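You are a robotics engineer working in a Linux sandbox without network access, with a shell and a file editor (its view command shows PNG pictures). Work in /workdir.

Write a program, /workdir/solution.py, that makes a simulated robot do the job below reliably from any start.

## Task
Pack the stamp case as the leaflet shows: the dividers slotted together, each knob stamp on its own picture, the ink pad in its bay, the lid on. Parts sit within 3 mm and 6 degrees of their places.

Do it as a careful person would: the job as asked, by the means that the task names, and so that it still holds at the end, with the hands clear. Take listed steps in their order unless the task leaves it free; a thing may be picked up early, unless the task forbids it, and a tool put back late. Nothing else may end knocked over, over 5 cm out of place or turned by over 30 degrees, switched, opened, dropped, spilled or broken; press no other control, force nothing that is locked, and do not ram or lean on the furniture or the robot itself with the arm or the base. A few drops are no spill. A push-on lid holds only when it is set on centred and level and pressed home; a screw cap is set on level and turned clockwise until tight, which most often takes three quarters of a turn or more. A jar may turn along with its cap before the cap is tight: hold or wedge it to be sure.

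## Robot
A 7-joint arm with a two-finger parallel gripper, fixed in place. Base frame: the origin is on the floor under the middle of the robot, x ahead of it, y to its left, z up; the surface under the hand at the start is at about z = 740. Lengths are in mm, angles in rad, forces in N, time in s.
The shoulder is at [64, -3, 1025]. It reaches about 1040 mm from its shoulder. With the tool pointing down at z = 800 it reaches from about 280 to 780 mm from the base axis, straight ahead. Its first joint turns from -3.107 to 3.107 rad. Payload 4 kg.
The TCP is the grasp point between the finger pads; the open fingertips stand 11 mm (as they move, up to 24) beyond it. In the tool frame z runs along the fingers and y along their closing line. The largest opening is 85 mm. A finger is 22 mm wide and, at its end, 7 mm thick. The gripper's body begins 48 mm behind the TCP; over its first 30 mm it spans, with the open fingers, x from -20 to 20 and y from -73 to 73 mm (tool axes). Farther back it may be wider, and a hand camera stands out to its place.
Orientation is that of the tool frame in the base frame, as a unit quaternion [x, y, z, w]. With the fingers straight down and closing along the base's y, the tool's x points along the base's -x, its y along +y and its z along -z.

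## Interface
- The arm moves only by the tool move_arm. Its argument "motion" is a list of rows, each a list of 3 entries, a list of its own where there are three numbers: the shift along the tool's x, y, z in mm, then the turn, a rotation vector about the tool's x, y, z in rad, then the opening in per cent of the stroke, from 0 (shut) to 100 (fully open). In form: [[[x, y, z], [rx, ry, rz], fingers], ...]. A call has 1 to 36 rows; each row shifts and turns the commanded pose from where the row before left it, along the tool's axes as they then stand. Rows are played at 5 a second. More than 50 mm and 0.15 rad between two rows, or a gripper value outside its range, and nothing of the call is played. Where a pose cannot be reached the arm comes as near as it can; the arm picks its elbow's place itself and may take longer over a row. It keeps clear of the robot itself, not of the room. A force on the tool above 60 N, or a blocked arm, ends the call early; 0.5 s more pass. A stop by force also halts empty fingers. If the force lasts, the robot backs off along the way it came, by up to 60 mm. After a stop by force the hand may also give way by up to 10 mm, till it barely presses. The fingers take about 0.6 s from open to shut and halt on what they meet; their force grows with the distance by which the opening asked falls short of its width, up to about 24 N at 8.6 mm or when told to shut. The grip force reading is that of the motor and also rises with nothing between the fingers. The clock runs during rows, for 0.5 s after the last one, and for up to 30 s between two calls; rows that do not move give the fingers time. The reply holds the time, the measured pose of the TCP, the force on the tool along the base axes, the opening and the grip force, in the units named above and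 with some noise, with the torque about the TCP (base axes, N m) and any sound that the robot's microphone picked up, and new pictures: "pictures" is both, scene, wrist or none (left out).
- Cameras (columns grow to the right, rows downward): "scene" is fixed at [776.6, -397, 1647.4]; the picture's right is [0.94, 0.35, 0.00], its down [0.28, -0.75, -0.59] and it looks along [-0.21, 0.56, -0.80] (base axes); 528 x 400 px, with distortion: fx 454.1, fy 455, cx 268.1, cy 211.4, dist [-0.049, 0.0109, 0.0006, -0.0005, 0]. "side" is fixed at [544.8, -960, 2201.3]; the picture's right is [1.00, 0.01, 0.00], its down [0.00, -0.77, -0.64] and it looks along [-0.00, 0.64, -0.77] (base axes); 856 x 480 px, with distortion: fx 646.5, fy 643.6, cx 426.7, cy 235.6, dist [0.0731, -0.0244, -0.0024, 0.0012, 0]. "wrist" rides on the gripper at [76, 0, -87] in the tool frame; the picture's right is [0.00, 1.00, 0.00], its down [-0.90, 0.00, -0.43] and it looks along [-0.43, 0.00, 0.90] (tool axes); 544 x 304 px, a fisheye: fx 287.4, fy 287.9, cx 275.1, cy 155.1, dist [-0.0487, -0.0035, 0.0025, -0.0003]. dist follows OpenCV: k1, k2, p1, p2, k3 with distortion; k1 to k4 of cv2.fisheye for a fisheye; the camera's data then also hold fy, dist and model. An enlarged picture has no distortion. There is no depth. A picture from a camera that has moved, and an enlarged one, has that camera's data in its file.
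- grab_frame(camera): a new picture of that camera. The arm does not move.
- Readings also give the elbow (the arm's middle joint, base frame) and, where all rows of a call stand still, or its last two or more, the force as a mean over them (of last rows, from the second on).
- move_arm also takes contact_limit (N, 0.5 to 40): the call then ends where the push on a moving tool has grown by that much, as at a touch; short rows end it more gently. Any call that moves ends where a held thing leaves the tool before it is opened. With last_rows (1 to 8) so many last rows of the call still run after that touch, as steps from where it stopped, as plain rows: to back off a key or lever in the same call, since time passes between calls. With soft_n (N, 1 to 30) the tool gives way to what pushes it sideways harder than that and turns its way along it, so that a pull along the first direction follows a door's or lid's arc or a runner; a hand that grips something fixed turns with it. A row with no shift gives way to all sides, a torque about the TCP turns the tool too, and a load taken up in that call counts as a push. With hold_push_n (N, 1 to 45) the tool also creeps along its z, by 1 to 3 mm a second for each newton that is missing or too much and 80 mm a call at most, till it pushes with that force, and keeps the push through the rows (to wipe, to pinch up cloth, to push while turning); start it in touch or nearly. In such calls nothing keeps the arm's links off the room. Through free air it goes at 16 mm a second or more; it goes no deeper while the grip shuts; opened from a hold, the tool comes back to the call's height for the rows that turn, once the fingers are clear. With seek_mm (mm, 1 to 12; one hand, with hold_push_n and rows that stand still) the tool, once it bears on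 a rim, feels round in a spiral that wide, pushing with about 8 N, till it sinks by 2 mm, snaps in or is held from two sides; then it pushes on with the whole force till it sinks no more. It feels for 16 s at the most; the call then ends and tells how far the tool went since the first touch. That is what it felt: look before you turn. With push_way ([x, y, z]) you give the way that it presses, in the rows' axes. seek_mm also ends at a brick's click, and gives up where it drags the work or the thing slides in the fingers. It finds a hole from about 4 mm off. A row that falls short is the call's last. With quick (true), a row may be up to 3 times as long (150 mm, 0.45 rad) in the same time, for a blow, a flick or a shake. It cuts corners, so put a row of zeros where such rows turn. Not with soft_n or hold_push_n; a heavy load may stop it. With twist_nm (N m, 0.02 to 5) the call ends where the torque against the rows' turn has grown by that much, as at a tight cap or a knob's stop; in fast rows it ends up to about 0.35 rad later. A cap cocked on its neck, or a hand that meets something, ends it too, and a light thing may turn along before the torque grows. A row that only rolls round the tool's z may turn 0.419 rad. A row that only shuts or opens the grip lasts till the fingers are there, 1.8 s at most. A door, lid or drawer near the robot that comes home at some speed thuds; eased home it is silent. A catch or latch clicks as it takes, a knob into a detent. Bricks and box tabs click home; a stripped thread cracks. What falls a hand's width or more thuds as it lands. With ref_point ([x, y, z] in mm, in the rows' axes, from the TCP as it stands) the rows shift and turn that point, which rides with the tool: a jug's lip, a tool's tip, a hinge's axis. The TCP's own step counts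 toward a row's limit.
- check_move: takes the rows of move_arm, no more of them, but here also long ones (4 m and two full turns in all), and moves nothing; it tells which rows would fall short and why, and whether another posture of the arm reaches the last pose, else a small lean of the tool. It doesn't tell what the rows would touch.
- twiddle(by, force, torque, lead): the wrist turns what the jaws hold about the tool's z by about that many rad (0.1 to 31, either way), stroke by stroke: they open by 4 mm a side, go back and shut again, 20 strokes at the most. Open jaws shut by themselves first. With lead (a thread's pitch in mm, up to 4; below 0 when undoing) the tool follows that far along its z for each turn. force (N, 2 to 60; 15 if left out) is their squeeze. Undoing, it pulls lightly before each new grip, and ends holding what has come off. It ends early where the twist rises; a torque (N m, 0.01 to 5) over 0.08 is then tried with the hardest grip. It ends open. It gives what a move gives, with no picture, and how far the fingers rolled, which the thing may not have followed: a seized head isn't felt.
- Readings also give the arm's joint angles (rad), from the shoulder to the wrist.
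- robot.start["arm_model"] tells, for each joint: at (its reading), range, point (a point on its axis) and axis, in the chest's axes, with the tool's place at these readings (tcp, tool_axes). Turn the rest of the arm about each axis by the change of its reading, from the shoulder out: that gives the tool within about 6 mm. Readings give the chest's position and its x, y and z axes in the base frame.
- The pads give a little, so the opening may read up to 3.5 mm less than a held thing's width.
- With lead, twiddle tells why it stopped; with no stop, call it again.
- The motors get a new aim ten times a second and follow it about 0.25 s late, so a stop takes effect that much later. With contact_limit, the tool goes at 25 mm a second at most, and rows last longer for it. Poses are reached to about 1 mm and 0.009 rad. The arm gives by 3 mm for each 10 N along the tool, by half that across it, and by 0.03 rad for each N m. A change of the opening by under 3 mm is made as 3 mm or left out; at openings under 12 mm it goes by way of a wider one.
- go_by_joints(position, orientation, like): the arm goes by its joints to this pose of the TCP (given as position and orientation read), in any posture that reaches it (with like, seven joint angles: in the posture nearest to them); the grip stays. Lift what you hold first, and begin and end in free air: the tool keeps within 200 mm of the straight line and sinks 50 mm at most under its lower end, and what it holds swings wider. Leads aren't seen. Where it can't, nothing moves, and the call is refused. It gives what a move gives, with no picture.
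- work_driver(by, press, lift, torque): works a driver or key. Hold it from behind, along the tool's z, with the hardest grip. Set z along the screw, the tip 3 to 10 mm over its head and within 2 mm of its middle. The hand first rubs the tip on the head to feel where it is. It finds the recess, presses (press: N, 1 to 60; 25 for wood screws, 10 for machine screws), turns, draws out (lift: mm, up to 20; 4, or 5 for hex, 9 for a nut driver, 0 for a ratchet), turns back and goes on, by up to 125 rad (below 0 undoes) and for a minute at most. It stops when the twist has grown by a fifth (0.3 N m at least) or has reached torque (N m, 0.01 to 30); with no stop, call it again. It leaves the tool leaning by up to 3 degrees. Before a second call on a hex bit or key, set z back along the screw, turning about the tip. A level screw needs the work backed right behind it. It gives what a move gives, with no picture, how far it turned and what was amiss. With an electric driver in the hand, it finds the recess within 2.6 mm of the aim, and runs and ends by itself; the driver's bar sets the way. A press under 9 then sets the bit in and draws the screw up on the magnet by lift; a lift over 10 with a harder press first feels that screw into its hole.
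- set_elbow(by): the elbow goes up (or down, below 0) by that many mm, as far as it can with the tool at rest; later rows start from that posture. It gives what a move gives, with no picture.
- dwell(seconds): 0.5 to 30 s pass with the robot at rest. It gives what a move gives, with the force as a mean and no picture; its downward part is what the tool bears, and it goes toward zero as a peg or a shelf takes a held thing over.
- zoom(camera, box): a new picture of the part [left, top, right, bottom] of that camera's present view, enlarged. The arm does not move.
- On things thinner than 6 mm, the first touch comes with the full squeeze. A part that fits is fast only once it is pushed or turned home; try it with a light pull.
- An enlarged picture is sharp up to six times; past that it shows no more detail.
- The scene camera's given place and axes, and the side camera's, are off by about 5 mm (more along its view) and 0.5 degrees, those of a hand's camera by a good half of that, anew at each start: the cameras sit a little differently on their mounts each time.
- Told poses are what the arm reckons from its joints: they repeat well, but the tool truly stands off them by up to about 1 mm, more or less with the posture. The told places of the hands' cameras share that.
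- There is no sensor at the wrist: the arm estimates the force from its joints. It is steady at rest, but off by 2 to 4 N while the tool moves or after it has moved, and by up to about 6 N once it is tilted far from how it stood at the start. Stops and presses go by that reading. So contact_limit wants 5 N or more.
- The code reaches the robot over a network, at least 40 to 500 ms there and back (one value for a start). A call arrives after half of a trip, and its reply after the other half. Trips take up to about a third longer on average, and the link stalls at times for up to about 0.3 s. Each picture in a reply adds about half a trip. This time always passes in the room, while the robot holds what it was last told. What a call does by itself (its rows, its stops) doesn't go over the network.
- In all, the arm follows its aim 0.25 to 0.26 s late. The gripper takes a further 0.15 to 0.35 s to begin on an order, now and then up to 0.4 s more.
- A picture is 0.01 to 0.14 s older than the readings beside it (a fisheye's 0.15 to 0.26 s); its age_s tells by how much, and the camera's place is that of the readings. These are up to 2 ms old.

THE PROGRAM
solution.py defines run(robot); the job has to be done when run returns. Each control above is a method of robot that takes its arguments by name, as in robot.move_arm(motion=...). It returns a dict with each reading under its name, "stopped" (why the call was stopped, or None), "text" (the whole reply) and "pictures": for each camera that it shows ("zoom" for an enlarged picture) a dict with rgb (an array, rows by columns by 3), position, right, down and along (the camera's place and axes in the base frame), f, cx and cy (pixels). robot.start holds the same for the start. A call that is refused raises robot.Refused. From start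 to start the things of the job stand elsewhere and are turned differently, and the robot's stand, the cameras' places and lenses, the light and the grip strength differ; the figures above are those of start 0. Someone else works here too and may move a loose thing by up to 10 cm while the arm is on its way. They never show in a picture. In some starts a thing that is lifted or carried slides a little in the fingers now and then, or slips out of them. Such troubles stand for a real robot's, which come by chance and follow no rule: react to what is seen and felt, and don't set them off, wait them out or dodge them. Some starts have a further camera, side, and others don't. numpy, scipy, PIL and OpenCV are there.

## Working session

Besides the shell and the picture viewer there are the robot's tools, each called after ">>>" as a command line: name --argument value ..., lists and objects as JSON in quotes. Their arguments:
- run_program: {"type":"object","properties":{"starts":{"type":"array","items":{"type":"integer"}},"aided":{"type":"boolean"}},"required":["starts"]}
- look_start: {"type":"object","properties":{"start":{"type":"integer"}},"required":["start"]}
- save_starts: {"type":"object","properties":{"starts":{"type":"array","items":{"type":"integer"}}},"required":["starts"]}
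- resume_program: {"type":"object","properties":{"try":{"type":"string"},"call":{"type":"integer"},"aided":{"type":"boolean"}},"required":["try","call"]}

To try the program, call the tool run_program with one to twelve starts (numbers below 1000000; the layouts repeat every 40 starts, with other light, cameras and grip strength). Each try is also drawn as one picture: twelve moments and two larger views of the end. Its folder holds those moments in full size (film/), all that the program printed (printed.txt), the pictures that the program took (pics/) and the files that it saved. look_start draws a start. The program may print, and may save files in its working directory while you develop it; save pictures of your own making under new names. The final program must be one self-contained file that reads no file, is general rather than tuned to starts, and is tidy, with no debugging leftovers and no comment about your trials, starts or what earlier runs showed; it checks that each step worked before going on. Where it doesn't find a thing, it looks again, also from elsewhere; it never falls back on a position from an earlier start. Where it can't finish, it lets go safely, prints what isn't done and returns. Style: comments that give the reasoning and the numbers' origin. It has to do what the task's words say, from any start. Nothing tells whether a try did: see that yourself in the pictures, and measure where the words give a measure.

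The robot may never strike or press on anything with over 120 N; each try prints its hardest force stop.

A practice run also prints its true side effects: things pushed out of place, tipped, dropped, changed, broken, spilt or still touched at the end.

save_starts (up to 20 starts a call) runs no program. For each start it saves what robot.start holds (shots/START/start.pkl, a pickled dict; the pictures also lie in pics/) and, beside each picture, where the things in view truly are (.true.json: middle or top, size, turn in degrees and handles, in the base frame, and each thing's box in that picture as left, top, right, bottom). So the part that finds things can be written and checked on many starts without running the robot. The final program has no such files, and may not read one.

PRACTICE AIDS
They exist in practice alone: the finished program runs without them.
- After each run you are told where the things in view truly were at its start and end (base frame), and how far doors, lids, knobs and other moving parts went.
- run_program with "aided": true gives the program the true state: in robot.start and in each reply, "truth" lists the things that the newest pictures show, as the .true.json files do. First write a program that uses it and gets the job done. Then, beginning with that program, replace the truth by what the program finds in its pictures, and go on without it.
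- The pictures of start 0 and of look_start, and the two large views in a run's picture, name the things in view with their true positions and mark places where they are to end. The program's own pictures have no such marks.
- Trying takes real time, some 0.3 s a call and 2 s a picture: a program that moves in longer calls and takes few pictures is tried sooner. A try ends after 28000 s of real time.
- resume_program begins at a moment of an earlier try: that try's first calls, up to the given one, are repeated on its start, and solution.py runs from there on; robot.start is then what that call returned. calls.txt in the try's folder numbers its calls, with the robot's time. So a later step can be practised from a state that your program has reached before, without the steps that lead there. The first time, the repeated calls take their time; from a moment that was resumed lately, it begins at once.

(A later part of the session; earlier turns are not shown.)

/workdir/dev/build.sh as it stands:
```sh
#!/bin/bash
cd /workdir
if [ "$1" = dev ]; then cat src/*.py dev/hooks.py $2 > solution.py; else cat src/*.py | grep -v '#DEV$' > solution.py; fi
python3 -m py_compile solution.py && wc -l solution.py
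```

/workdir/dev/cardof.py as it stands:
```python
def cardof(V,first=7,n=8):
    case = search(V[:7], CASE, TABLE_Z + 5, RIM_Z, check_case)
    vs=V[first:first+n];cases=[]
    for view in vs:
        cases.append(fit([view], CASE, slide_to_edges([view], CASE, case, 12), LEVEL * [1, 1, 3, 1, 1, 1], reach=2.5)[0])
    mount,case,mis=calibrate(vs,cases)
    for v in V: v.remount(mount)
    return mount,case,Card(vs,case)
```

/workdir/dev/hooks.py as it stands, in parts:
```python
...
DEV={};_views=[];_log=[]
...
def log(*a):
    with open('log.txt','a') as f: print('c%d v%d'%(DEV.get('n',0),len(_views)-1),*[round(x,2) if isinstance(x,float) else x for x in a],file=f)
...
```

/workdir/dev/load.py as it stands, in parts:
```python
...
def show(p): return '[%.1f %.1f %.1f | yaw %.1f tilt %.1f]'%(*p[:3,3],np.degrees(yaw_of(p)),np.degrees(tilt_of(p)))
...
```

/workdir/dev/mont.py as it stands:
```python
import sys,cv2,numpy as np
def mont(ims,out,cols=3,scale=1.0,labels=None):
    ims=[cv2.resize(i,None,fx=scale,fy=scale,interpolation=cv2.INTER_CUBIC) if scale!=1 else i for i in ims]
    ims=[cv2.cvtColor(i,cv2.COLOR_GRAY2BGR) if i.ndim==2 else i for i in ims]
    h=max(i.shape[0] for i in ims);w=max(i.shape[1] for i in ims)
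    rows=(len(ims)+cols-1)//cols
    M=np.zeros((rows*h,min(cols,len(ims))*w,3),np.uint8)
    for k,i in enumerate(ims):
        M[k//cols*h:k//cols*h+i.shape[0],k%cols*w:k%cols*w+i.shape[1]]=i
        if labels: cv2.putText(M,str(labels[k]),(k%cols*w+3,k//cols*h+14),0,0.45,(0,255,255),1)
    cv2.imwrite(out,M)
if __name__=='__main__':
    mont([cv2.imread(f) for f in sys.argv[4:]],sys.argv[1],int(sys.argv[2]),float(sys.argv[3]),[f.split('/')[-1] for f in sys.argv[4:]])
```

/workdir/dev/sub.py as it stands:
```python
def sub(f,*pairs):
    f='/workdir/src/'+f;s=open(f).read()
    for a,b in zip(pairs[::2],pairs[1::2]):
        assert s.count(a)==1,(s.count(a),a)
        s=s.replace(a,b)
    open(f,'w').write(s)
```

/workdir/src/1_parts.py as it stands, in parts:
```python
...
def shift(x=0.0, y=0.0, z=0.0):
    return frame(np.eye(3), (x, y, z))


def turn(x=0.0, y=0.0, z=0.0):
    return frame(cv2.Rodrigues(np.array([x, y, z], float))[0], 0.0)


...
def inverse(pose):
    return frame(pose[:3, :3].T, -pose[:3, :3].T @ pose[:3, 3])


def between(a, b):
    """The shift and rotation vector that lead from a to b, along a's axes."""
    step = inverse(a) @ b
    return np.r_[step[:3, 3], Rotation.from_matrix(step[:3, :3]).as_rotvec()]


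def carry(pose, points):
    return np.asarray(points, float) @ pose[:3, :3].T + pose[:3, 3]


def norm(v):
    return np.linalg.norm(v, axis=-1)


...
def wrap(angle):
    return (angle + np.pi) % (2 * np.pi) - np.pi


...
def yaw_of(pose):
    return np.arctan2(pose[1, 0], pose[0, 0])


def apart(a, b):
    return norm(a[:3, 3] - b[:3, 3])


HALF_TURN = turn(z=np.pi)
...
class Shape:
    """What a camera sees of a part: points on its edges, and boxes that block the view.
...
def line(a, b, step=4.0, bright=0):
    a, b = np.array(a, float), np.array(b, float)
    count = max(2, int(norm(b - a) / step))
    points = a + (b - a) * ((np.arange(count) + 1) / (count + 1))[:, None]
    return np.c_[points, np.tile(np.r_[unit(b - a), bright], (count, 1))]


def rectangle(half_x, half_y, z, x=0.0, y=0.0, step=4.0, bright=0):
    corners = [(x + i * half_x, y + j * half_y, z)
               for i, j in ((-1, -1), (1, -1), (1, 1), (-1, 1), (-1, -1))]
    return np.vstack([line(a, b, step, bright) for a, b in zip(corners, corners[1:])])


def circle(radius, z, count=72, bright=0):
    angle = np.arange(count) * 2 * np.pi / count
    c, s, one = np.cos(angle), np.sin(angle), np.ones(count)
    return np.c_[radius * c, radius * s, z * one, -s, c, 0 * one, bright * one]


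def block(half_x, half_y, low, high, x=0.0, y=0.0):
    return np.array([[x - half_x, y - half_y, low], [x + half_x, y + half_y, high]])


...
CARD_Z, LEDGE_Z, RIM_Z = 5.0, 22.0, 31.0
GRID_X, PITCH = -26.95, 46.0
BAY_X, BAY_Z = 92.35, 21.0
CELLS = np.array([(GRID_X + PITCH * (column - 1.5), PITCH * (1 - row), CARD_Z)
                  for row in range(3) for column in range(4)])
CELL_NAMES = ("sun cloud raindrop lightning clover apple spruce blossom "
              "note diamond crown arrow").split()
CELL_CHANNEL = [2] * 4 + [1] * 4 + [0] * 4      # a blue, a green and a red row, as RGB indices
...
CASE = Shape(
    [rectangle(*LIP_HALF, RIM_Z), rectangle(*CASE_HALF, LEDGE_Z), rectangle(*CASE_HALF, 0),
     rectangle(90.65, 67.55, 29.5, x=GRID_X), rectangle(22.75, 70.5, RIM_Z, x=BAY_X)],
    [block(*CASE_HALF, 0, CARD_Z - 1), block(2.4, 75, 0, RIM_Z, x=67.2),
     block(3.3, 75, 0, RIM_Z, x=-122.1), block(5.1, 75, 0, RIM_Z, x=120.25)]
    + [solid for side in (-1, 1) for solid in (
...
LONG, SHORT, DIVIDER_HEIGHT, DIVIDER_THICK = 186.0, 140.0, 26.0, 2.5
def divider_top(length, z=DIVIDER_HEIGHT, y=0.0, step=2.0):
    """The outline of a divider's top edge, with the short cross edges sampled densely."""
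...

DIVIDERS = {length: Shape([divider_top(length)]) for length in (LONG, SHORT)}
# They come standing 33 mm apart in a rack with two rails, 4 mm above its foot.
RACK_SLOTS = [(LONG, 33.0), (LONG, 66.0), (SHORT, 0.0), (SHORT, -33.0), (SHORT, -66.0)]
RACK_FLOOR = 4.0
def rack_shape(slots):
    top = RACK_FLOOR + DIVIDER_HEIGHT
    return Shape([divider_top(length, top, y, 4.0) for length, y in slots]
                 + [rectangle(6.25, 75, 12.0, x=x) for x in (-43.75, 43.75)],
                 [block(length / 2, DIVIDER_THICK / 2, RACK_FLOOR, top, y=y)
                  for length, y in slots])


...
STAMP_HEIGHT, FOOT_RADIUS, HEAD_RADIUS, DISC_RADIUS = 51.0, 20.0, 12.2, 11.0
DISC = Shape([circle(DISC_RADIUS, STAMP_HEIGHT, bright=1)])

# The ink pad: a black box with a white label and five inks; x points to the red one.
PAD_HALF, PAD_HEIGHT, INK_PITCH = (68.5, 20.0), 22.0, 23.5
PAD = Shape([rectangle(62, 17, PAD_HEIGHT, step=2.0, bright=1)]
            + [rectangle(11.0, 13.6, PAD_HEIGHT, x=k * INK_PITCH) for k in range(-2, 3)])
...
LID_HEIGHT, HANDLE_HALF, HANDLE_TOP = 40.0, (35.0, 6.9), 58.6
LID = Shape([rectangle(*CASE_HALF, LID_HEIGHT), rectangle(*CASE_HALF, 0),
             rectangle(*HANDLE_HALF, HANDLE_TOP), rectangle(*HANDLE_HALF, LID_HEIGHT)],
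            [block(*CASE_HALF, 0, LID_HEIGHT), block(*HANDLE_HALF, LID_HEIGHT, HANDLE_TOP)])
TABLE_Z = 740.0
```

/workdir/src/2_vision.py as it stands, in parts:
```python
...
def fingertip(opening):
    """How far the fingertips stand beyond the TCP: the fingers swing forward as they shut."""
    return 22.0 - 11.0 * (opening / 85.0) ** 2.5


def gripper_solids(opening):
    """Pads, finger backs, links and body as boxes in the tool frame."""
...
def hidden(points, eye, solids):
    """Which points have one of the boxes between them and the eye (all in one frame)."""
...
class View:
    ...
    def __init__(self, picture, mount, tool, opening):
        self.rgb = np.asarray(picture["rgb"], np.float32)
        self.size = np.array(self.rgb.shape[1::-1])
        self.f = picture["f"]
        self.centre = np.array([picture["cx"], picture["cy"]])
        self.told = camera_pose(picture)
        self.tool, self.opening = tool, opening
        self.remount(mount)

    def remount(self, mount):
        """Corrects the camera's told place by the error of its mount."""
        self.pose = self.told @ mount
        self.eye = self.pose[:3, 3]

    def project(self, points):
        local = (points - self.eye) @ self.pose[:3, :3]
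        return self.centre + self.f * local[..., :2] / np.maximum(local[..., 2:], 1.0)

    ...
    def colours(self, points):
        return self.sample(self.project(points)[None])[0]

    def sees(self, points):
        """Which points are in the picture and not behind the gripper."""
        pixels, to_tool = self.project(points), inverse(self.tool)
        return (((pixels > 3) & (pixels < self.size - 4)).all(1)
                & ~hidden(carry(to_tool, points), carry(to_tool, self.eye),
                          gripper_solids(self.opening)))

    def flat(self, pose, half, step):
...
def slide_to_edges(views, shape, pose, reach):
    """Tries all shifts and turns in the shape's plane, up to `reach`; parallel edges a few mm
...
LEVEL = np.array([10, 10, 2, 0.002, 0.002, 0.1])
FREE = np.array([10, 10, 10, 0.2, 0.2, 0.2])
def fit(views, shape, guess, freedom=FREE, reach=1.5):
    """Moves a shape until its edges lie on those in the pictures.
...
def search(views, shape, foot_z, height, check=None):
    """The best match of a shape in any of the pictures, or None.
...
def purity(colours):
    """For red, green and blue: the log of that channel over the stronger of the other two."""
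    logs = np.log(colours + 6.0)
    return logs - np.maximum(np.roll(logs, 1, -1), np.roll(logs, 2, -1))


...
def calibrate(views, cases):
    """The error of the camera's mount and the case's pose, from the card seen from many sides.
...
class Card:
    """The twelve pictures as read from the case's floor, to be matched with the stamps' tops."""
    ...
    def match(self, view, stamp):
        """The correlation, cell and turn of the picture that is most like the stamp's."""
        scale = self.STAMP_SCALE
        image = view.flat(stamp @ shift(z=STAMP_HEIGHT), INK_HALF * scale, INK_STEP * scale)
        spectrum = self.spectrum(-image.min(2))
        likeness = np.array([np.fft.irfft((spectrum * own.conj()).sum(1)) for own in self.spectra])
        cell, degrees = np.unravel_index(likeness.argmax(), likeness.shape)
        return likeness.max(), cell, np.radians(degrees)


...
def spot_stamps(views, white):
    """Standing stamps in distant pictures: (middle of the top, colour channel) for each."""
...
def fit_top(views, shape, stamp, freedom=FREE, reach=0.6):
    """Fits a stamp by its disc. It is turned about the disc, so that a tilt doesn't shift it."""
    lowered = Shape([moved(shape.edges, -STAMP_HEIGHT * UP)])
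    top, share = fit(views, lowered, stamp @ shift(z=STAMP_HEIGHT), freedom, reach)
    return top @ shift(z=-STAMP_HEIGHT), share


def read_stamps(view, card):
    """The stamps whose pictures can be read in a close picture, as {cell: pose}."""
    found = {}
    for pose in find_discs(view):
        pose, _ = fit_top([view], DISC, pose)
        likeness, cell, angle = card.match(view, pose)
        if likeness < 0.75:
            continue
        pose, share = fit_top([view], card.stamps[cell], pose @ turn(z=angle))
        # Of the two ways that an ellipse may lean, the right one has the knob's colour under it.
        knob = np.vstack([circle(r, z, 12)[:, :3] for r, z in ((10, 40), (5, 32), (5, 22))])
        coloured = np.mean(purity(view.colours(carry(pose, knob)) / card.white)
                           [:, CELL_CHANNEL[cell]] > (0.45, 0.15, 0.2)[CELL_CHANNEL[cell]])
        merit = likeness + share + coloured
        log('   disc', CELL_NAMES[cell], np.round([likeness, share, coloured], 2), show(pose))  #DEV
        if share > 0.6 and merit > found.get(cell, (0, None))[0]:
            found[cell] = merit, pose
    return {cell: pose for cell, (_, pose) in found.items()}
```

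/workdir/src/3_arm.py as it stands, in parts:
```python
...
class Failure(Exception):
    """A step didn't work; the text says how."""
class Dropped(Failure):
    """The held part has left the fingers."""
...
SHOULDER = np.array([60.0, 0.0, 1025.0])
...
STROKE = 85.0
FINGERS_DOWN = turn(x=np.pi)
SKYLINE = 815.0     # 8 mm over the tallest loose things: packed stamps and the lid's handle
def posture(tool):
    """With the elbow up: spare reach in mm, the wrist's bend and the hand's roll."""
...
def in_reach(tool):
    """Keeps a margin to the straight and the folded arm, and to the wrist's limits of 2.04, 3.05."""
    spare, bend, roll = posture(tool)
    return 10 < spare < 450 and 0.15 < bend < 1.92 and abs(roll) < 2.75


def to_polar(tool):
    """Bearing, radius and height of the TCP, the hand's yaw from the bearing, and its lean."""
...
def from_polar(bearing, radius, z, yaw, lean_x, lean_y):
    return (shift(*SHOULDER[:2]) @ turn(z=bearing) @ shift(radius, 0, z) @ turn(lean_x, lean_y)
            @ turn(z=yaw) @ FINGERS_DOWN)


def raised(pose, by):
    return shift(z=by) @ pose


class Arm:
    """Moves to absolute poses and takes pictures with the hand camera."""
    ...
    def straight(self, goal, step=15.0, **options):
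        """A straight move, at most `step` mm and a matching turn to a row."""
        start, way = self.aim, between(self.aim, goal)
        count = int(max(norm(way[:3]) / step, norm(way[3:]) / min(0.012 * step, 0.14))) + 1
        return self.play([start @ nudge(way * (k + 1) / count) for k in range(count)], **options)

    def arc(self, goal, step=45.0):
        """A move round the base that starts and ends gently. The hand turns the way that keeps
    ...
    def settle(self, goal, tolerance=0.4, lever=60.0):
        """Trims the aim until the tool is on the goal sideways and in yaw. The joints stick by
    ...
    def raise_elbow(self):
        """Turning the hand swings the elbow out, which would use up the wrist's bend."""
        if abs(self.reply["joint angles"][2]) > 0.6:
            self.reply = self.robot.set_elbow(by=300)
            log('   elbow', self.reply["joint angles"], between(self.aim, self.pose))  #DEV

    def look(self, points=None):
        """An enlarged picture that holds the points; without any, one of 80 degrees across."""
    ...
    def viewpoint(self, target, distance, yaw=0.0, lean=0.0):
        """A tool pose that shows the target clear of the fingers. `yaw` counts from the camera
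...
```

View /workdir/v/a.jpg

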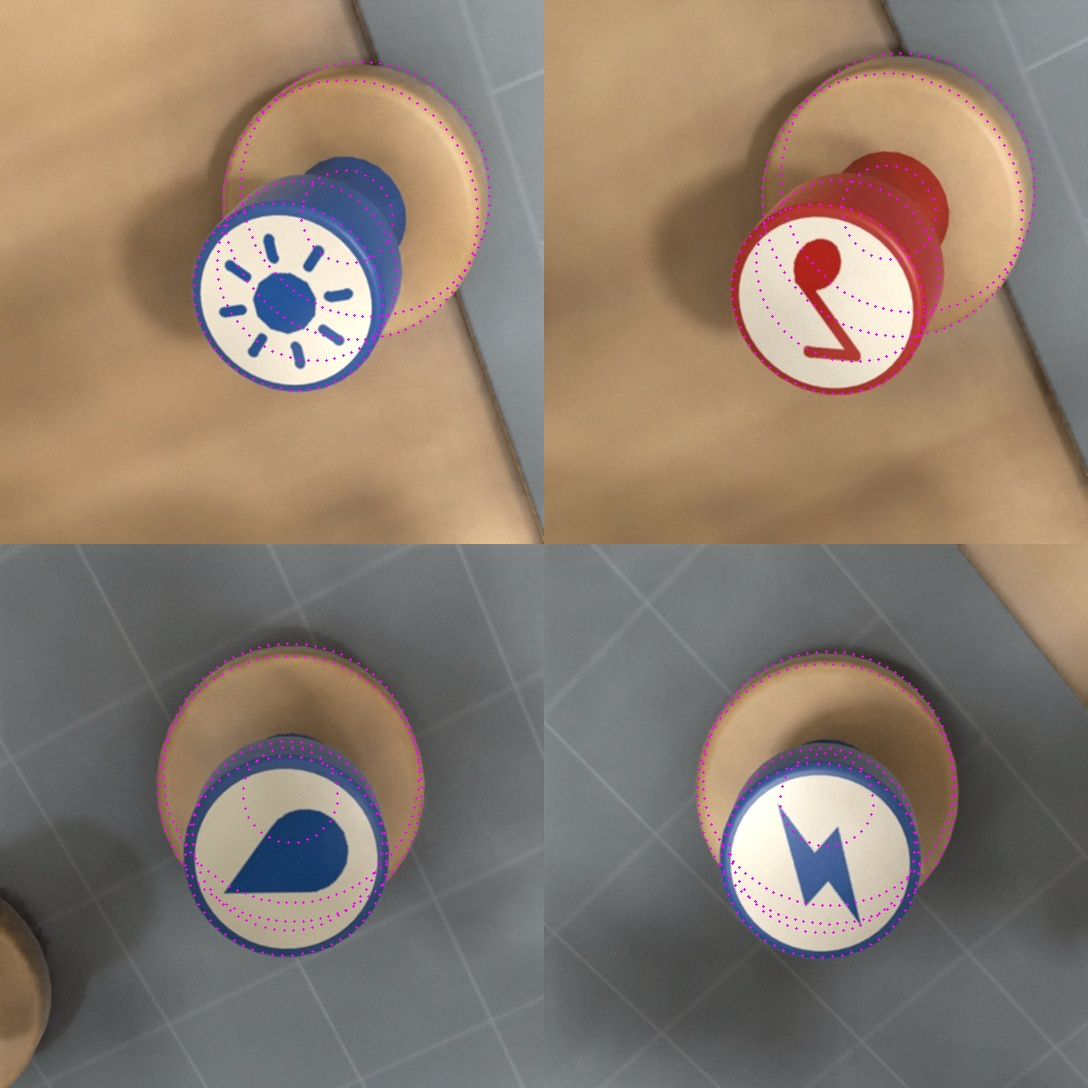

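```bash
cd /workdir && python3 - <<'E'
import sys;sys.path.insert(0,'dev')
from sub import sub
sub('1_parts.py','''DISC = Shape([circle(DISC_RADIUS, STAMP_HEIGHT, bright=1)])
''','''DISC = Shape([circle(DISC_RADIUS, STAMP_HEIGHT, bright=1)])
FOOT = Shape([circle(FOOT_RADIUS, 3), circle(FOOT_RADIUS, 12)])
''')
sub('2_vision.py','''        self.tool, self.opening = tool, opening
''','''        self.tool = tool
        self.screens = [(tool, gripper_solids(opening))]
''','''        """Which points are in the picture and not behind the gripper."""
        pixels, to_tool = self.project(points), inverse(self.tool)
        return (((pixels > 3) & (pixels < self.size - 4)).all(1)
                & ~hidden(carry(to_tool, points), carry(to_tool, self.eye),
                          gripper_solids(self.opening)))
''','''        """Which points are in the picture, and not behind the gripper or what it holds."""
        pixels = self.project(points)
        seen = ((pixels > 3) & (pixels < self.size - 4)).all(1)
        for pose, solids in self.screens:
            seen &= ~hidden(carry(inverse(pose), points), carry(inverse(pose), self.eye), solids)
        return seen
''','''        spectrum = self.spectrum(-image.min(2))
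''','''        image = image / np.float32(self.white) + 10
        spectrum = self.spectrum(-image.min(2) / image.max(2))      # saturation ignores shadows
''','''        # Of the two ways that an ellipse may lean, the right one has the knob's colour under it.
        knob = np.vstack([circle(r, z, 12)[:, :3] for r, z in ((10, 40), (5, 32), (5, 22))])
        coloured = np.mean(purity(view.colours(carry(pose, knob)) / card.white)
                           [:, CELL_CHANNEL[cell]] > (0.45, 0.15, 0.2)[CELL_CHANNEL[cell]])
        merit = likeness + share + coloured
        log('   disc', CELL_NAMES[cell], np.round([likeness, share, coloured], 2), show(pose))  #DEV
''','''        # Of the two ways that an ellipse may lean, the right one has the foot's rim under it.
        footed = fit_top([view], FOOT, pose, np.array([.1, .1, .1, .05, .05, .001]), reach=2.0)[1]
        merit = likeness + share + 2 * footed
        log('      disc', CELL_NAMES[cell], np.round([likeness, share, footed], 2), show(pose))  #DEV
''')
E
cat > src/4_job.py <<'E'
# ---------------------------------------------------------------------------- the parts

class Part:
    """A thing to pack. `pose` is where it was last seen; `homes` are its poses when packed, in
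    the case's frame (more than one if it may go in either way round)."""

    room = 7.0          # how far each finger opens beside it
    distance = 260.0    # from where the camera sees all of it

    def __init__(self, name, shape, solids, homes):
        self.name, self.shape, self.solids, self.homes = name, shape, solids, homes
        self.pose = None
        self.packed = False

    def corners(self, pose, margin=0.0):
        low, high = np.min(self.solids, (0, 1)), np.max(self.solids, (0, 1))
        wider = np.array([margin, margin, 0])
        return carry(pose, list(itertools.product(*zip(low - wider, high + wider))))

    def pinches(self):
        """The ways to hold it: where the fingertips go, the tool's yaw, and the width there."""
        raise NotImplementedError

    def refit(self, view, guess):
        """Its pose in a picture if that is within a few mm of the guess, else None."""
        start = slide_to_edges([view], self.shape, guess, 6)
        pose, share = fit([view], self.shape, start, FREE, reach=2.0)
        log('      refit', share, show(pose), between(guess, pose))  #DEV
        return pose if share > 0.55 else None

    def way_in(self, home):
        """Poses in the case's frame that lead from just over its place down into it."""
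        return [raised(home, RIM_Z + 3 - home[2, 3]), raised(home, -0.7)]


class Divider(Part):
    room = 6.0

    def __init__(self, length, home):
        super().__init__("long divider" if length == LONG else "short divider", DIVIDERS[length],
                         [block(length / 2, DIVIDER_THICK / 2, 0, DIVIDER_HEIGHT)],
                         [home, home @ HALF_TURN])
        self.length = length

    def pinches(self):
        return [((side * (self.length - SHORT) / 2, 0, 12), yaw, DIVIDER_THICK)
                for side, yaw in ((1, 0), (-1, np.pi))]

    def refit(self, view, guess):
        start = slide_to_edges([view], self.shape, guess, 6)
        pose, share = fit([view], self.shape, start, LEVEL * [1, 1, 0.1, 1, 1, 1], reach=1.0)
        log('      refit', share, show(pose), between(guess, pose) * [1, 1, 1, 1e3, 1e3, 1e3], between(guess, fit([view], self.shape, pose, FREE * [1, 1, 1, .01, 1, 1], reach=0.5)[0]) * [1, 1, 1, 1e3, 1e3, 1e3])  #DEV
        return pose if share > 0.55 else None


class Stamp(Part):
    distance = 170.0

    def __init__(self, cell, card):
        super().__init__(CELL_NAMES[cell] + " stamp", card.stamps[cell],
                         [block(FOOT_RADIUS, FOOT_RADIUS, 0, 14),
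                          block(HEAD_RADIUS, HEAD_RADIUS, 14, STAMP_HEIGHT)], [shift(*CELLS[cell])])
        self.cell, self.card = cell, card

    def pinches(self):
        return [((0, 0, 34), yaw, 2 * HEAD_RADIUS) for yaw in np.radians(np.arange(0, 360, 15))]

    def refit(self, view, guess):
        return read_stamps(view, self.card).get(self.cell)


class Pad(Part):
    def __init__(self):
        super().__init__("ink pad", PAD, [block(*PAD_HALF, 0, PAD_HEIGHT)],
                         [shift(BAY_X, 0, BAY_Z) @ turn(z=np.pi / 2)])

    def pinches(self):
        return [((0, 0, 12.5), yaw, 2 * PAD_HALF[1]) for yaw in (0, np.pi)]


class Lid(Part):
    distance = 330.0

    def __init__(self):
        super().__init__("lid", LID, LID.solids, [shift(z=LEDGE_Z), shift(z=LEDGE_Z) @ HALF_TURN])

    def pinches(self):
        return [((0, 0, LID_HEIGHT + 3), k * np.pi / 2, 2 * HANDLE_HALF[1 - k % 2]) for k in range(4)]


# ---------------------------------------------------------------------------- the job

def around(point, radius):
    return point + circle(radius, 0, 12)[:, :3]


def upright(pose):
    return shift(*pose[:3, 3]) @ turn(z=yaw_of(pose))


class Job:
    def __init__(self, robot):
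        self.arm = Arm(robot)
        scene = robot.start["pictures"]["scene"]
        x, y, _ = (scene["position"] - SHOULDER
                   + scene["along"] * (TABLE_Z - scene["position"][2]) / scene["along"][2])
        self.bearing = np.arctan2(y, x)

    def sweep(self, radius, z, lean, bearings):
        arm, views = self.arm, []
        for bearing in bearings[::-1] if to_polar(arm.aim)[0] > bearings.mean() else bearings:
            arm.arc(from_polar(bearing, radius, z, 0, 0, -lean))
            views.append(arm.look())
        return views

    def prepare(self):
        arm = self.arm
        survey = self.sweep(590, 1060, 0.5, self.bearing + 0.27 * np.arange(-3, 4))
        case = search(survey, CASE, TABLE_Z + 5, RIM_Z, check_case)
        views, cases = [], []
        for yaw, distance, lean in ((0, 330, 0.1), (-1.2, 230, 0), (-2.3, 260, 0), (-0.6, 200, 0), (0, 220, 0.35),
                                    (0.6, 200, 0), (1.3, 300, 0.3), (2.3, 230, 0)):
            arm.arc(arm.viewpoint(carry(case, (GRID_X, 0, CARD_Z)), distance, yaw, lean))
            view = arm.look(carry(case, rectangle(100, 75, 20, GRID_X)[:, :3]))
            seen, share = fit([view], CASE, slide_to_edges([view], CASE, case, 12), LEVEL * [1, 1, 3, 1, 1, 1], reach=2.5)
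            views.append(view)
            cases.append(seen)
        arm.mount, case, misfit = calibrate(views, cases)
        log('cal', between(np.eye(4), arm.mount) * [1, 1, 1, 1e3, 1e3, 1e3], show(case), misfit, len(DEV['cal'][0]))
        self.card, self.case = Card(views, case), upright(case)
        for view in survey:
            view.remount(arm.mount)
        z = self.case[2, 3]
        grid = shift(GRID_X, 0, CARD_Z)
        self.dividers = ([Divider(LONG, grid @ shift(y=y)) for y in (PITCH / 2, -PITCH / 2)]
                         + [Divider(SHORT, grid @ shift(x=x) @ turn(z=np.pi / 2)) for x in (-PITCH, 0, PITCH)])
        self.stamps = [Stamp(cell, self.card) for cell in range(len(CELLS))]
        self.pad, self.lid = Pad(), Lid()
        self.parts = self.dividers + self.stamps + [self.pad, self.lid]
        rack = search(survey, rack_shape(RACK_SLOTS), z, 30)
        for divider, (_, y) in zip(self.dividers, RACK_SLOTS):
            divider.pose = rack @ shift(0, y, RACK_FLOOR)
        self.pad.pose = search(survey, PAD, z, PAD_HEIGHT, check_pad)
        self.lid.pose = search(survey, LID, z, LID_HEIGHT, check_lid)
        log('rack', show(rack), 'pad', show(self.pad.pose), 'lid', show(self.lid.pose), self.card.white)
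        survey += self.sweep(470, 1000, 0.2, self.bearing + 0.27 * np.arange(-3, 4))
        self.unread = spot_stamps(survey, self.card.white)
        log(len(self.unread), np.bincount([c for _, c in self.unread]))

    def refit_case(self, held=None):
        packed = [part for part in self.parts if part.packed]
        shape = Shape([CASE.edges] + [self.card.outlines[s.cell] for s in self.stamps if not s.packed],
                      CASE.solids + [np.sort(carry(part.homes[0], solid), 0)
                                     for part in packed for solid in part.solids])
        view = self.arm.look(carry(self.case, rectangle(140, 90, RIM_Z)[:, :3]))
        if held:
            view.screens.append((view.tool @ self.in_hand, held.solids))
        case, share = fit([view], shape, slide_to_edges([view], shape, self.case, 3), LEVEL)
        log('      case', share, between(self.case, case) * [1, 1, 1, 1e3, 1e3, 1e3])  #DEV
        if share < 0.5:
            raise Failure("the case isn't where it was")
        self.case = upright(case)

    def locate(self, part):
        arm = self.arm
        while part.pose is None and self.unread:
            self.unread.sort(key=lambda item: (item[1] != CELL_CHANNEL[part.cell], norm(item[0] - arm.aim[:3, 3])))
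            top, _ = self.unread.pop(0)
            arm.arc(arm.viewpoint(top, part.distance, 0.0))
            for cell, pose in read_stamps(arm.look(around(top, 35)), self.card).items():
                self.stamps[cell].pose = pose
        if part.pose is None:
            raise Failure("not found")
        points = part.corners(part.pose, 12)
        arm.arc(arm.viewpoint(points[1::2].mean(0), part.distance, np.clip(to_polar(arm.aim)[3], -2.3, 2.3)))
        pose = part.refit(arm.look(points), part.pose)
        if pose is None:
            raise Failure("not seen")
        part.pose = pose

    def is_packed(self, part):
        if apart(self.case @ part.homes[0], part.pose) > 15:
            return False
        part.packed = True
        if part is not self.lid:
            self.refit_case()
        off = min((between(self.case @ home, part.pose) for home in part.homes), key=lambda six: norm(six[3:]))
        log('   OFF', part.name, off * [1, 1, 1, 57.3, 57.3, 57.3])  #DEV
        part.packed = norm(off[:3]) < 2.3 and norm(off[3:]) < 0.06
        return part.packed

    def choose_grip(self, part):
        options = []
        for (point, yaw, width), lean, home in itertools.product(part.pinches(), np.arange(-6, 17) * 0.05, part.homes):
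            grip = (shift(*point) @ shift(z=9 * abs(np.sin(lean))) @ turn(z=yaw) @ FINGERS_DOWN @ turn(y=lean)
                    @ shift(z=-fingertip(width)))
            ends = [part.pose, self.case @ home]
            if all(in_reach(raised(end @ grip, by)) for end in ends for by in (0, SKYLINE - end[2, 3])):
                rolls = np.array([posture(end @ grip)[2] for end in ends])
                cost = 4 * abs(lean) + 0.02 * (rolls ** 2).sum() + 0.3 * max(0, np.cos(rolls[0])) + width / 100
                options.append((cost, grip, width, home, lean, rolls))
        if not options:
            raise Failure("no grip")
        best = min(options, key=lambda option: option[0])
        log('   grip', best[4:])  #DEV
        return best[1:4]

    def pick(self, part, grip, width):
        arm = self.arm
        arm.opening = min(width + 2 * part.room, STROKE)
        tool = part.pose @ grip
        arm.arc(raised(tool, SKYLINE + 25 - tool[2, 3]))
        arm.raise_elbow()
        pose = part.refit(arm.look(part.corners(part.pose, 10)), part.pose)
        if pose is None or apart(pose, part.pose) > 8:
            raise Failure("it has moved")
        part.pose, tool = pose, pose @ grip
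        arm.straight(raised(tool, 24))
        arm.settle(raised(tool, 24), 0.7)
        if arm.straight(raised(arm.aim, -24), 5, contact_limit=8):
            raise Failure("the fingers met something")
        arm.grip(0)
        self.in_hand = inverse(arm.pose) @ pose
        log('   gripped', arm.width, arm.reply['gripper_force'], arm.force, between(tool, arm.pose) * [1, 1, 1, 1e3, 1e3, 1e3])  #DEV
        self.look_in_hand(part)  #DEV
        arm.straight(raised(arm.aim, 12), 6)
        arm.straight(raised(arm.aim, SKYLINE - pose[2, 3] - 12))

    def look_in_hand(self, part):
        arm = self.arm
        guess = arm.pose @ self.in_hand
        pose = part.refit(arm.look(part.corners(guess, 8)), guess)
        if pose is None:
            raise Dropped("it isn't in the fingers")
        log('   in hand', arm.width, between(guess, pose) * [1, 1, 1, 1e3, 1e3, 1e3])  #DEV
        self.in_hand = inverse(arm.pose) @ pose

    def place(self, part, home):
        arm = self.arm
        goal = self.case @ home
        arm.arc(raised(goal, SKYLINE - goal[2, 3]) @ inverse(self.in_hand), 30)
        arm.raise_elbow()
        self.look_in_hand(part)
        self.refit_case(part)
        way = [self.case @ pose @ inverse(self.in_hand) for pose in part.way_in(home)]
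        arm.straight(way[0], 8)
        arm.settle(way[0])
        trim = arm.aim @ inverse(way[0])
        f0 = arm.force  #DEV
        for tool in way[1:]:
            if arm.straight(trim @ tool, 2.5, contact_limit=8):
                break
        part.pose = arm.pose @ self.in_hand
        log('   down', between(self.case @ home, part.pose) * [1, 1, 1, 1e3, 1e3, 1e3], arm.force - f0)  #DEV
        arm.grip(arm.width + 8)
        arm.straight(raised(arm.aim, SKYLINE + 25 - arm.aim[2, 3]))

    def pack(self, part):
        log(part.name)  #DEV
        self.locate(part)
        grip, width, home = self.choose_grip(part)
        self.pick(part, grip, width)
        self.place(part, home)
        self.locate(part)
        self.is_packed(part)


def run(robot):
    job = Job(robot)
    job.prepare()
    for part in job.parts:
        job.pack(part)
E
dev/build.sh dev
```

```text
1156 solution.py
```

>>> run_program --starts '[3]'

```text
start 3: the program ran to its end; ended at 145 s after 70 calls; force stops 0; side effects: none; picture: runs/011_start3/film.png
truly, at the start (base frame, mm): stamp case middle [631.0, 237.0, 762.0], turned -45.0 degrees; long divider middle [751.0, -52.0, 764.0], turned -45.0 degrees; long divider middle [775.0, -29.0, 764.0], turned -45.0 degrees; short divider middle [681.0, -122.0, 764.0], turned -45.0 degrees; short divider middle [704.0, -99.0, 764.0], turned -45.0 degrees; short divider middle [728.0, -75.0, 764.0], turned -45.0 degrees; sun knob stamp middle [275.0, 510.0, 769.0], turned -55.0 degrees; cloud knob stamp middle [366.0, 322.0, 772.0], turned -130.0 degrees; raindrop knob stamp middle [272.0, 399.0, 772.0], turned 135.0 degrees; lightning knob stamp middle [524.0, 484.0, 772.0], turned -129.0 degrees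; clover knob stamp middle [463.0, 535.0, 772.0], turned 17.0 degrees; apple knob stamp middle [456.0, 322.0, 772.0], turned -36.0 degrees; spruce knob stamp middle [447.0, 423.0, 772.0], turned -111.0 degrees; blossom knob stamp middle [400.0, 260.0, 772.0], turned -55.0 degrees; note knob stamp middle [346.0, 579.0, 769.0], turned 145.0 degrees; diamond knob stamp middle [364.0, 411.0, 772.0], turned 163.0 degrees
truly, at the end (base frame, mm): stamp case middle [632.0, 237.0, 762.0], turned -46.0 degrees; long divider middle [629.0, 272.0, 765.0], turned 134.0 degrees; long divider middle [775.0, -29.0, 764.0], turned -46.0 degrees; short divider middle [681.0, -122.0, 764.0], turned -46.0 degrees; short divider middle [704.0, -99.0, 764.0], turned -46.0 degrees; short divider middle [728.0, -75.0, 764.0], turned -46.0 degrees; sun knob stamp middle [275.0, 510.0, 769.0], turned -55.0 degrees; cloud knob stamp middle [366.0, 322.0, 772.0], turned -130.0 degrees; raindrop knob stamp middle [272.0, 399.0, 772.0], turned 135.0 degrees; lightning knob stamp middle [524.0, 484.0, 772.0], turned -129.0 degrees; clover knob stamp middle [463.0, 535.0, 772.0], turned 17.0 degrees; apple knob stamp middle [456.0, 322.0, 772.0], turned -36.0 degrees; spruce knob stamp middle [447.0, 423.0, 772.0], turned -111.0 degrees; blossom knob stamp middle [400.0, 260.0, 772.0], turned -55.0 degrees; note knob stamp middle [346.0, 579.0, 769.0], turned 145.0 degrees; diamond knob stamp middle [364.0, 411.0, 772.0], turned 163.0 degrees
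Traceback (most recent call last):
  File "solution.py", line 1154, in run
    try: _run(_Count(robot))
         ~~~~^^^^^^^^^^^^^^^
  File "solution.py", line 1128, in run
    job.pack(part)
    ~~~~~~~~^^^^^^
  File "solution.py", line 1116, in pack
    self.locate(part)
    ~~~~~~~~~~~^^^^^^
  File "solution.py", line 1034, in locate
    raise Failure("not seen")
<run_path>.Failure: not seen
```

```bash
cd /workdir && grep -v ' disc ' runs/011*/log.txt | cut -c1-220 | head -120
```

```text
c30 v14 cal [ 3.2   1.13 -3.59 -5.34  0.09  1.34] [631.3 237.3 747.4 | yaw -45.7 tilt 0.2] 0.22 84
c30 v14 rack [725.3 -71.1 747.6 | yaw -45.6 tilt 0.0] pad [490.6 154.0 748.8 | yaw -68.5 tilt 0.0] lid [870.8 58.8 747.4 | yaw 134.3 tilt 0.0] [1.06 1.01 0.93]
c44 v21 12 [4 4 4]
c44 v21 long divider
c46 v22       refit 0.9 [751.5 -51.3 751.6 | yaw -45.6 tilt 0.0] [ 4.23 -0.46 -0.03 -0.02  0.01  0.08] [ 4.2  -0.52 -0.42 -0.04  0.06  0.06]
c46 v22    grip (np.float64(0.0), array([ 2.4 , -1.21]))
c48 v23       refit 0.84 [751.4 -52.0 751.6 | yaw -45.6 tilt 0.0] [ 0.42 -0.53 -0.   -0.    0.17 -0.22] [-0.54 -0.5   1.06  0.   15.86 -0.57]
c50 v23    settle 1 [0.35 0.22 0.55] [ 1.21 -1.35  0.24]
c52 v23    gripped 2.4 20.0 [-0.1  0.5  3.3] [-0.26 -0.05  0.59  2.69  0.98  0.24]
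c53 v24       refit 0.92 [751.4 -52.2 751.6 | yaw -45.7 tilt 0.0] [ 0.08 -0.13  0.   -0.    0.09 -1.76] [-0.93 -0.11  0.61  0.01 14.06 -1.83]
c53 v24    in hand 2.4 [ 0.08 -0.13  0.   -0.    0.09 -1.76]
c57 v25       refit 0.89 [629.4 273.0 815.4 | yaw 134.6 tilt 0.2] [-0.12 -0.08  0.01 -0.    0.04 -2.17] [-0.87 -0.06  0.51  0.01  9.96 -2.17]
c57 v25    in hand 2.4 [-0.12 -0.08  0.01 -0.    0.04 -2.17]
c58 v26       case 0.88 [ 0.15  0.03  0.66  0.12 -0.5   0.27]
c62 v26    settle 3 [ 0.03 -0.23 -0.19] [-2.44  0.23  3.67]
c63 v26    down [ 0.14 -0.3  -0.5   2.69 -0.84 -1.83] [-1.1 -1.5  3.2]
c67 v27       refit 0.9 [629.0 273.0 752.5 | yaw 134.4 tilt 0.2] [ 0.14 -0.02  0.01 -0.   -0.13  1.82] [ 0.4  -0.02 -0.05  0.01 -9.94  1.86]
c68 v28       case 0.9 [-0.04 -0.12 -0.08 -0.38 -0.53  0.12]
c68 v28    OFF long divider [ 0.24 -0.44 -0.41  0.15 -0.06 -0.01]
c68 v28 long divider
c70 v29       refit 0.38 [772.7 -30.6 751.6 | yaw -46.0 tilt 0.0] [ 4.18 -3.8  -0.    0.01 -0.03 -5.95] [  5.45  -4.11   2.53  -0.1  -38.71 -11.1 ]
c70 v29 Traceback (most recent call last):
  File "solution.py", line 1154, in run
    try: _run(_Count(robot))
         ~~~~^^^^^^^^^^^^^^^
  File "solution.py", line 1128, in run
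    job.pack(part)
    ~~~~~~~~^^^^^^
  File "solution.py", line 1116, in pack
    self.locate(part)
    ~~~~~~~~~~~^^^^^^
  File "solution.py", line 1034, in locate
    raise Failure("not seen")
<run_path>.Failure: not seen
```

```bash
cd /workdir && cat > dev/pv.py <<'E'
import sys,pickle,cv2,glob;sys.path.insert(0,'/workdir/dev')
from mont import mont
d=glob.glob('/workdir/runs/'+sys.argv[1]+'*')[0] if '_' not in sys.argv[1] else '/workdir/runs/'+sys.argv[1].replace('_','_start')
P=pickle.load(open(d+'/views.pkl','rb'));ks=[int(k) for k in sys.argv[4:]]
mont([cv2.imdecode(P[k][0]['rgb'],1)[:,:,::-1] for k in ks],'/workdir/v/a.jpg',int(sys.argv[2]),float(sys.argv[3]),ks)
E
python3 dev/pv.py 011 3 0.8 22 23 25 26 27 29
```

```text
(no output)
```

View /workdir/v/a.jpg

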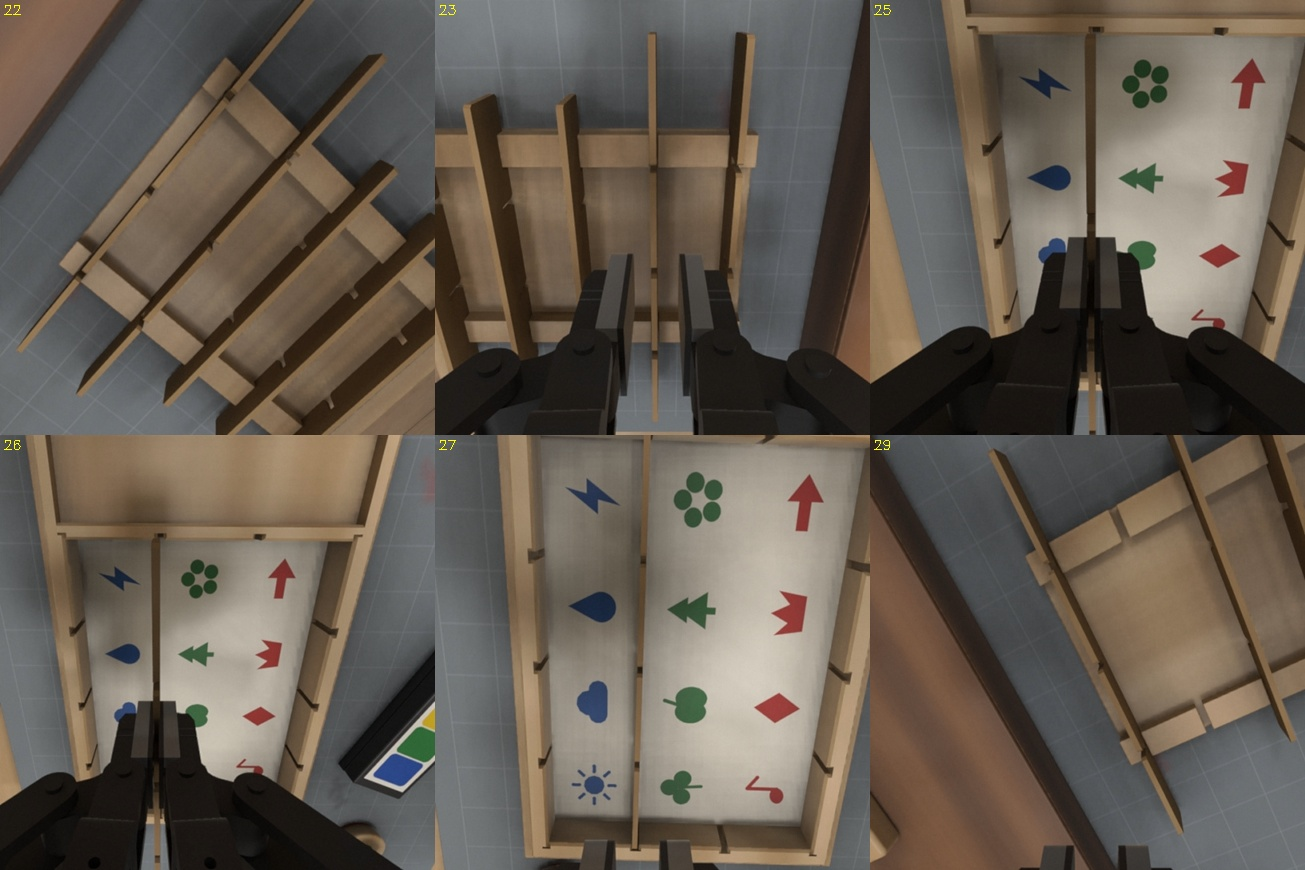

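```bash
cd /workdir && python3 - <<'E'
import sys;sys.path.insert(0,'dev')
from sub import sub
sub('1_parts.py','''DIVIDERS = {length: Shape([divider_top(length)]) for length in (LONG, SHORT)}
''','''def divider_shape(length):
    x, half = length / 2, DIVIDER_THICK / 2
    faces = [line((-x, y, 0), (x, y, 0)) for y in (-half, half)]
    faces += [line((end, y, 0), (end, y, DIVIDER_HEIGHT)) for end in (-x, x) for y in (-half, half)]
    return Shape([divider_top(length)] + faces, [block(x, half + 0.09, 0, DIVIDER_HEIGHT)])


''')
sub('4_job.py','DIVIDERS[length]','divider_shape(length)',
'''        arm.arc(arm.viewpoint(points[1::2].mean(0), part.distance, np.clip(to_polar(arm.aim)[3], -2.3, 2.3)))
''','''        lengthwise = wrap(2 * (yaw_of(part.pose) - to_polar(part.pose @ FINGERS_DOWN)[0])) / 2
        arm.arc(arm.viewpoint(points[1::2].mean(0), part.distance, lengthwise))
''','''        start = slide_to_edges([view], self.shape, guess, 6)
        pose, share = fit([view], self.shape, start, LEVEL''','''        start = slide_to_edges([view], self.shape, guess, 8)
        pose, share = fit([view], self.shape, start, LEVEL''')
E
dev/build.sh dev
```

```text
1163 solution.py
```

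>>> run_program --starts '[3]'

```text
start 3: the program ran to its end; ended at 273 s after 145 calls; force stops 0; side effects: case short1 is still touched; picture: runs/012_start3/film.png
truly, at the start (base frame, mm): stamp case middle [631.0, 237.0, 762.0], turned -45.0 degrees; long divider middle [751.0, -52.0, 764.0], turned -45.0 degrees; long divider middle [775.0, -29.0, 764.0], turned -45.0 degrees; short divider middle [681.0, -122.0, 764.0], turned -45.0 degrees; short divider middle [704.0, -99.0, 764.0], turned -45.0 degrees; short divider middle [728.0, -75.0, 764.0], turned -45.0 degrees; sun knob stamp middle [275.0, 510.0, 769.0], turned -55.0 degrees; cloud knob stamp middle [366.0, 322.0, 772.0], turned -130.0 degrees; raindrop knob stamp middle [272.0, 399.0, 772.0], turned 135.0 degrees; lightning knob stamp middle [524.0, 484.0, 772.0], turned -129.0 degrees; clover knob stamp middle [463.0, 535.0, 772.0], turned 17.0 degrees; apple knob stamp middle [456.0, 322.0, 772.0], turned -36.0 degrees; spruce knob stamp middle [447.0, 423.0, 772.0], turned -111.0 degrees; blossom knob stamp middle [400.0, 260.0, 772.0], turned -55.0 degrees; note knob stamp middle [346.0, 579.0, 769.0], turned 145.0 degrees; diamond knob stamp middle [364.0, 411.0, 772.0], turned 163.0 degrees
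truly, at the end (base frame, mm): stamp case middle [631.0, 236.0, 762.0], turned -45.0 degrees; long divider middle [628.0, 272.0, 765.0], turned 135.0 degrees; long divider middle [596.0, 239.0, 765.0], turned 135.0 degrees; short divider middle [681.0, -121.0, 764.0], turned -46.0 degrees; short divider middle [704.0, -98.0, 764.0], turned -46.0 degrees; short divider middle [579.0, 288.0, 765.0], turned -135.0 degrees; sun knob stamp middle [275.0, 510.0, 769.0], turned -55.0 degrees; cloud knob stamp middle [366.0, 322.0, 772.0], turned -130.0 degrees; raindrop knob stamp middle [272.0, 399.0, 772.0], turned 135.0 degrees; lightning knob stamp middle [524.0, 484.0, 772.0], turned -129.0 degrees; clover knob stamp middle [463.0, 535.0, 772.0], turned 17.0 degrees; apple knob stamp middle [456.0, 322.0, 772.0], turned -36.0 degrees; spruce knob stamp middle [447.0, 423.0, 772.0], turned -111.0 degrees; blossom knob stamp middle [400.0, 260.0, 772.0], turned -55.0 degrees; note knob stamp middle [346.0, 579.0, 769.0], turned 145.0 degrees; diamond knob stamp middle [364.0, 411.0, 772.0], turned 163.0 degrees
Traceback (most recent call last):
  File "solution.py", line 1161, in run
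    try: _run(_Count(robot))
         ~~~~^^^^^^^^^^^^^^^
  File "solution.py", line 1135, in run
    job.pack(part)
    ~~~~~~~~^^^^^^
  File "solution.py", line 1125, in pack
    self.pick(part, grip, width)
    ~~~~~~~~~^^^^^^^^^^^^^^^^^^^
  File "solution.py", line 1088, in pick
    self.look_in_hand(part)  #DEV
    ~~~~~~~~~~~~~~~~~^^^^^^
  File "solution.py", line 1097, in look_in_hand
    raise Dropped("it isn't in the fingers")
<run_path>.Dropped: it isn't in the fingers
```

```bash
cd /workdir && grep -v ' disc \|refit\|settle' runs/012*/log.txt | cut -c1-170 | head -150
```

```text
c30 v14 cal [ 3.25  1.24 -3.43 -4.65  0.12  0.71] [631.3 237.3 747.2 | yaw -45.6 tilt 0.1] 0.19 90
c30 v14 rack [725.7 -71.0 747.7 | yaw -45.5 tilt 0.0] pad [490.8 153.9 748.5 | yaw -68.4 tilt 0.0] lid [871.2 59.2 747.9 | yaw 134.4 tilt 0.0] [1.06 1.01 0.93]
c44 v21 12 [4 4 4]
c44 v21 long divider
c46 v22    grip (np.float64(0.0), array([ 2.4 , -1.21]))
c53 v23    gripped 2.4 19.9 [-0.2  1.1  1.2] [-0.5   0.11  0.65 -2.95 -1.15  5.  ]
c54 v24    in hand 2.4 [-0.29  0.03  0.04  0.11  0.11 -7.68]
c58 v25    in hand 2.4 [ 0.31 -0.26 -0.    0.    0.17  0.34]
c59 v26       case 0.88 [ 0.21 -0.11  0.71  0.22 -0.75  0.24]
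c69 v26    down [ 0.36 -0.44 -0.13 -0.23  0.36 -2.9 ] [-0.1 -2.1  3. ]
c74 v28       case 0.89 [-0.18  0.12 -0.05 -0.33 -0.83  0.77]
c74 v28    OFF long divider [ 0.24 -0.09 -0.07 -0.02  0.02 -0.19]
c74 v28 long divider
c76 v29    grip (np.float64(0.0), array([ 2.36, -1.18]))
c84 v30    gripped 2.4 19.8 [-0.5  1.3  2.2] [ 0.1  -0.49  0.38  1.46 -0.8   1.82]
c85 v31    in hand 2.4 [-0.06 -0.37  0.03 -0.03  0.2  -2.84]
c89 v31    elbow [0.447, 0.852, 0.129, 1.206, -0.11, 1.087, -1.107] [ 0.26 -0.44  1.99  0.    0.    0.  ]
c90 v32    in hand 2.4 [ 0.1  -0.42  0.01 -0.31  0.2  -2.97]
c91 v33       case 0.87 [ 0.01  0.02  0.01 -0.04 -0.32  0.04]
c101 v33    down [-0.49  0.03 -0.17 -3.34  1.49 -3.53] [-0.9 -0.1  4.7]
c106 v35       case 0.9 [ 0.14 -0.02 -0.07  0.7  -0.68 -0.33]
c106 v35    OFF long divider [-0.37 -0.23 -0.09 -0.17  0.08 -0.08]
c106 v35 short divider
c108 v36    grip (np.float64(0.0), array([2.45, 0.27]))
c114 v37    gripped 2.4 19.7 [-0.3  1.5  3.3] [ 0.13  0.49  1.44 -4.23 -0.34  4.48]
c115 v38    in hand 2.4 [-0.13  0.85  0.    0.01  0.01 -5.1 ]
c119 v39    in hand 2.4 [-2.23 -0.36  0.    0.    0.   -2.52]
c120 v40       case 0.97 [-0.17 -0.3  -0.37 -0.03  0.71 -0.04]
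c127 v40    down [-0.81 -0.07  1.02  0.99  2.53 -1.31] [ 0.4 -1.5  4.3]
c132 v42       case 0.89 [-0.5  -0.44  0.38  0.59 -0.67  4.34]
c132 v42    OFF short divider [-0.98  0.21  0.61  0.04  0.16  0.14]
c132 v42 short divider
c134 v43    grip (np.float64(0.0), array([2.49, 0.34]))
c144 v44    gripped 2.4 20.1 [-0.4  1.1  2.3] [-0.22  0.69  0.17 -0.66 -1.64 -5.26]
c145 v45 Traceback (most recent call last):
  File "solution.py", line 1161, in run
    try: _run(_Count(robot))
         ~~~~^^^^^^^^^^^^^^^
  File "solution.py", line 1135, in run
    job.pack(part)
    ~~~~~~~~^^^^^^
  File "solution.py", line 1125, in pack
    self.pick(part, grip, width)
    ~~~~~~~~~^^^^^^^^^^^^^^^^^^^
  File "solution.py", line 1088, in pick
    self.look_in_hand(part)  #DEV
    ~~~~~~~~~~~~~~~~~^^^^^^
  File "solution.py", line 1097, in look_in_hand
    raise Dropped("it isn't in the fingers")
<run_path>.Dropped: it isn't in the fingers
```

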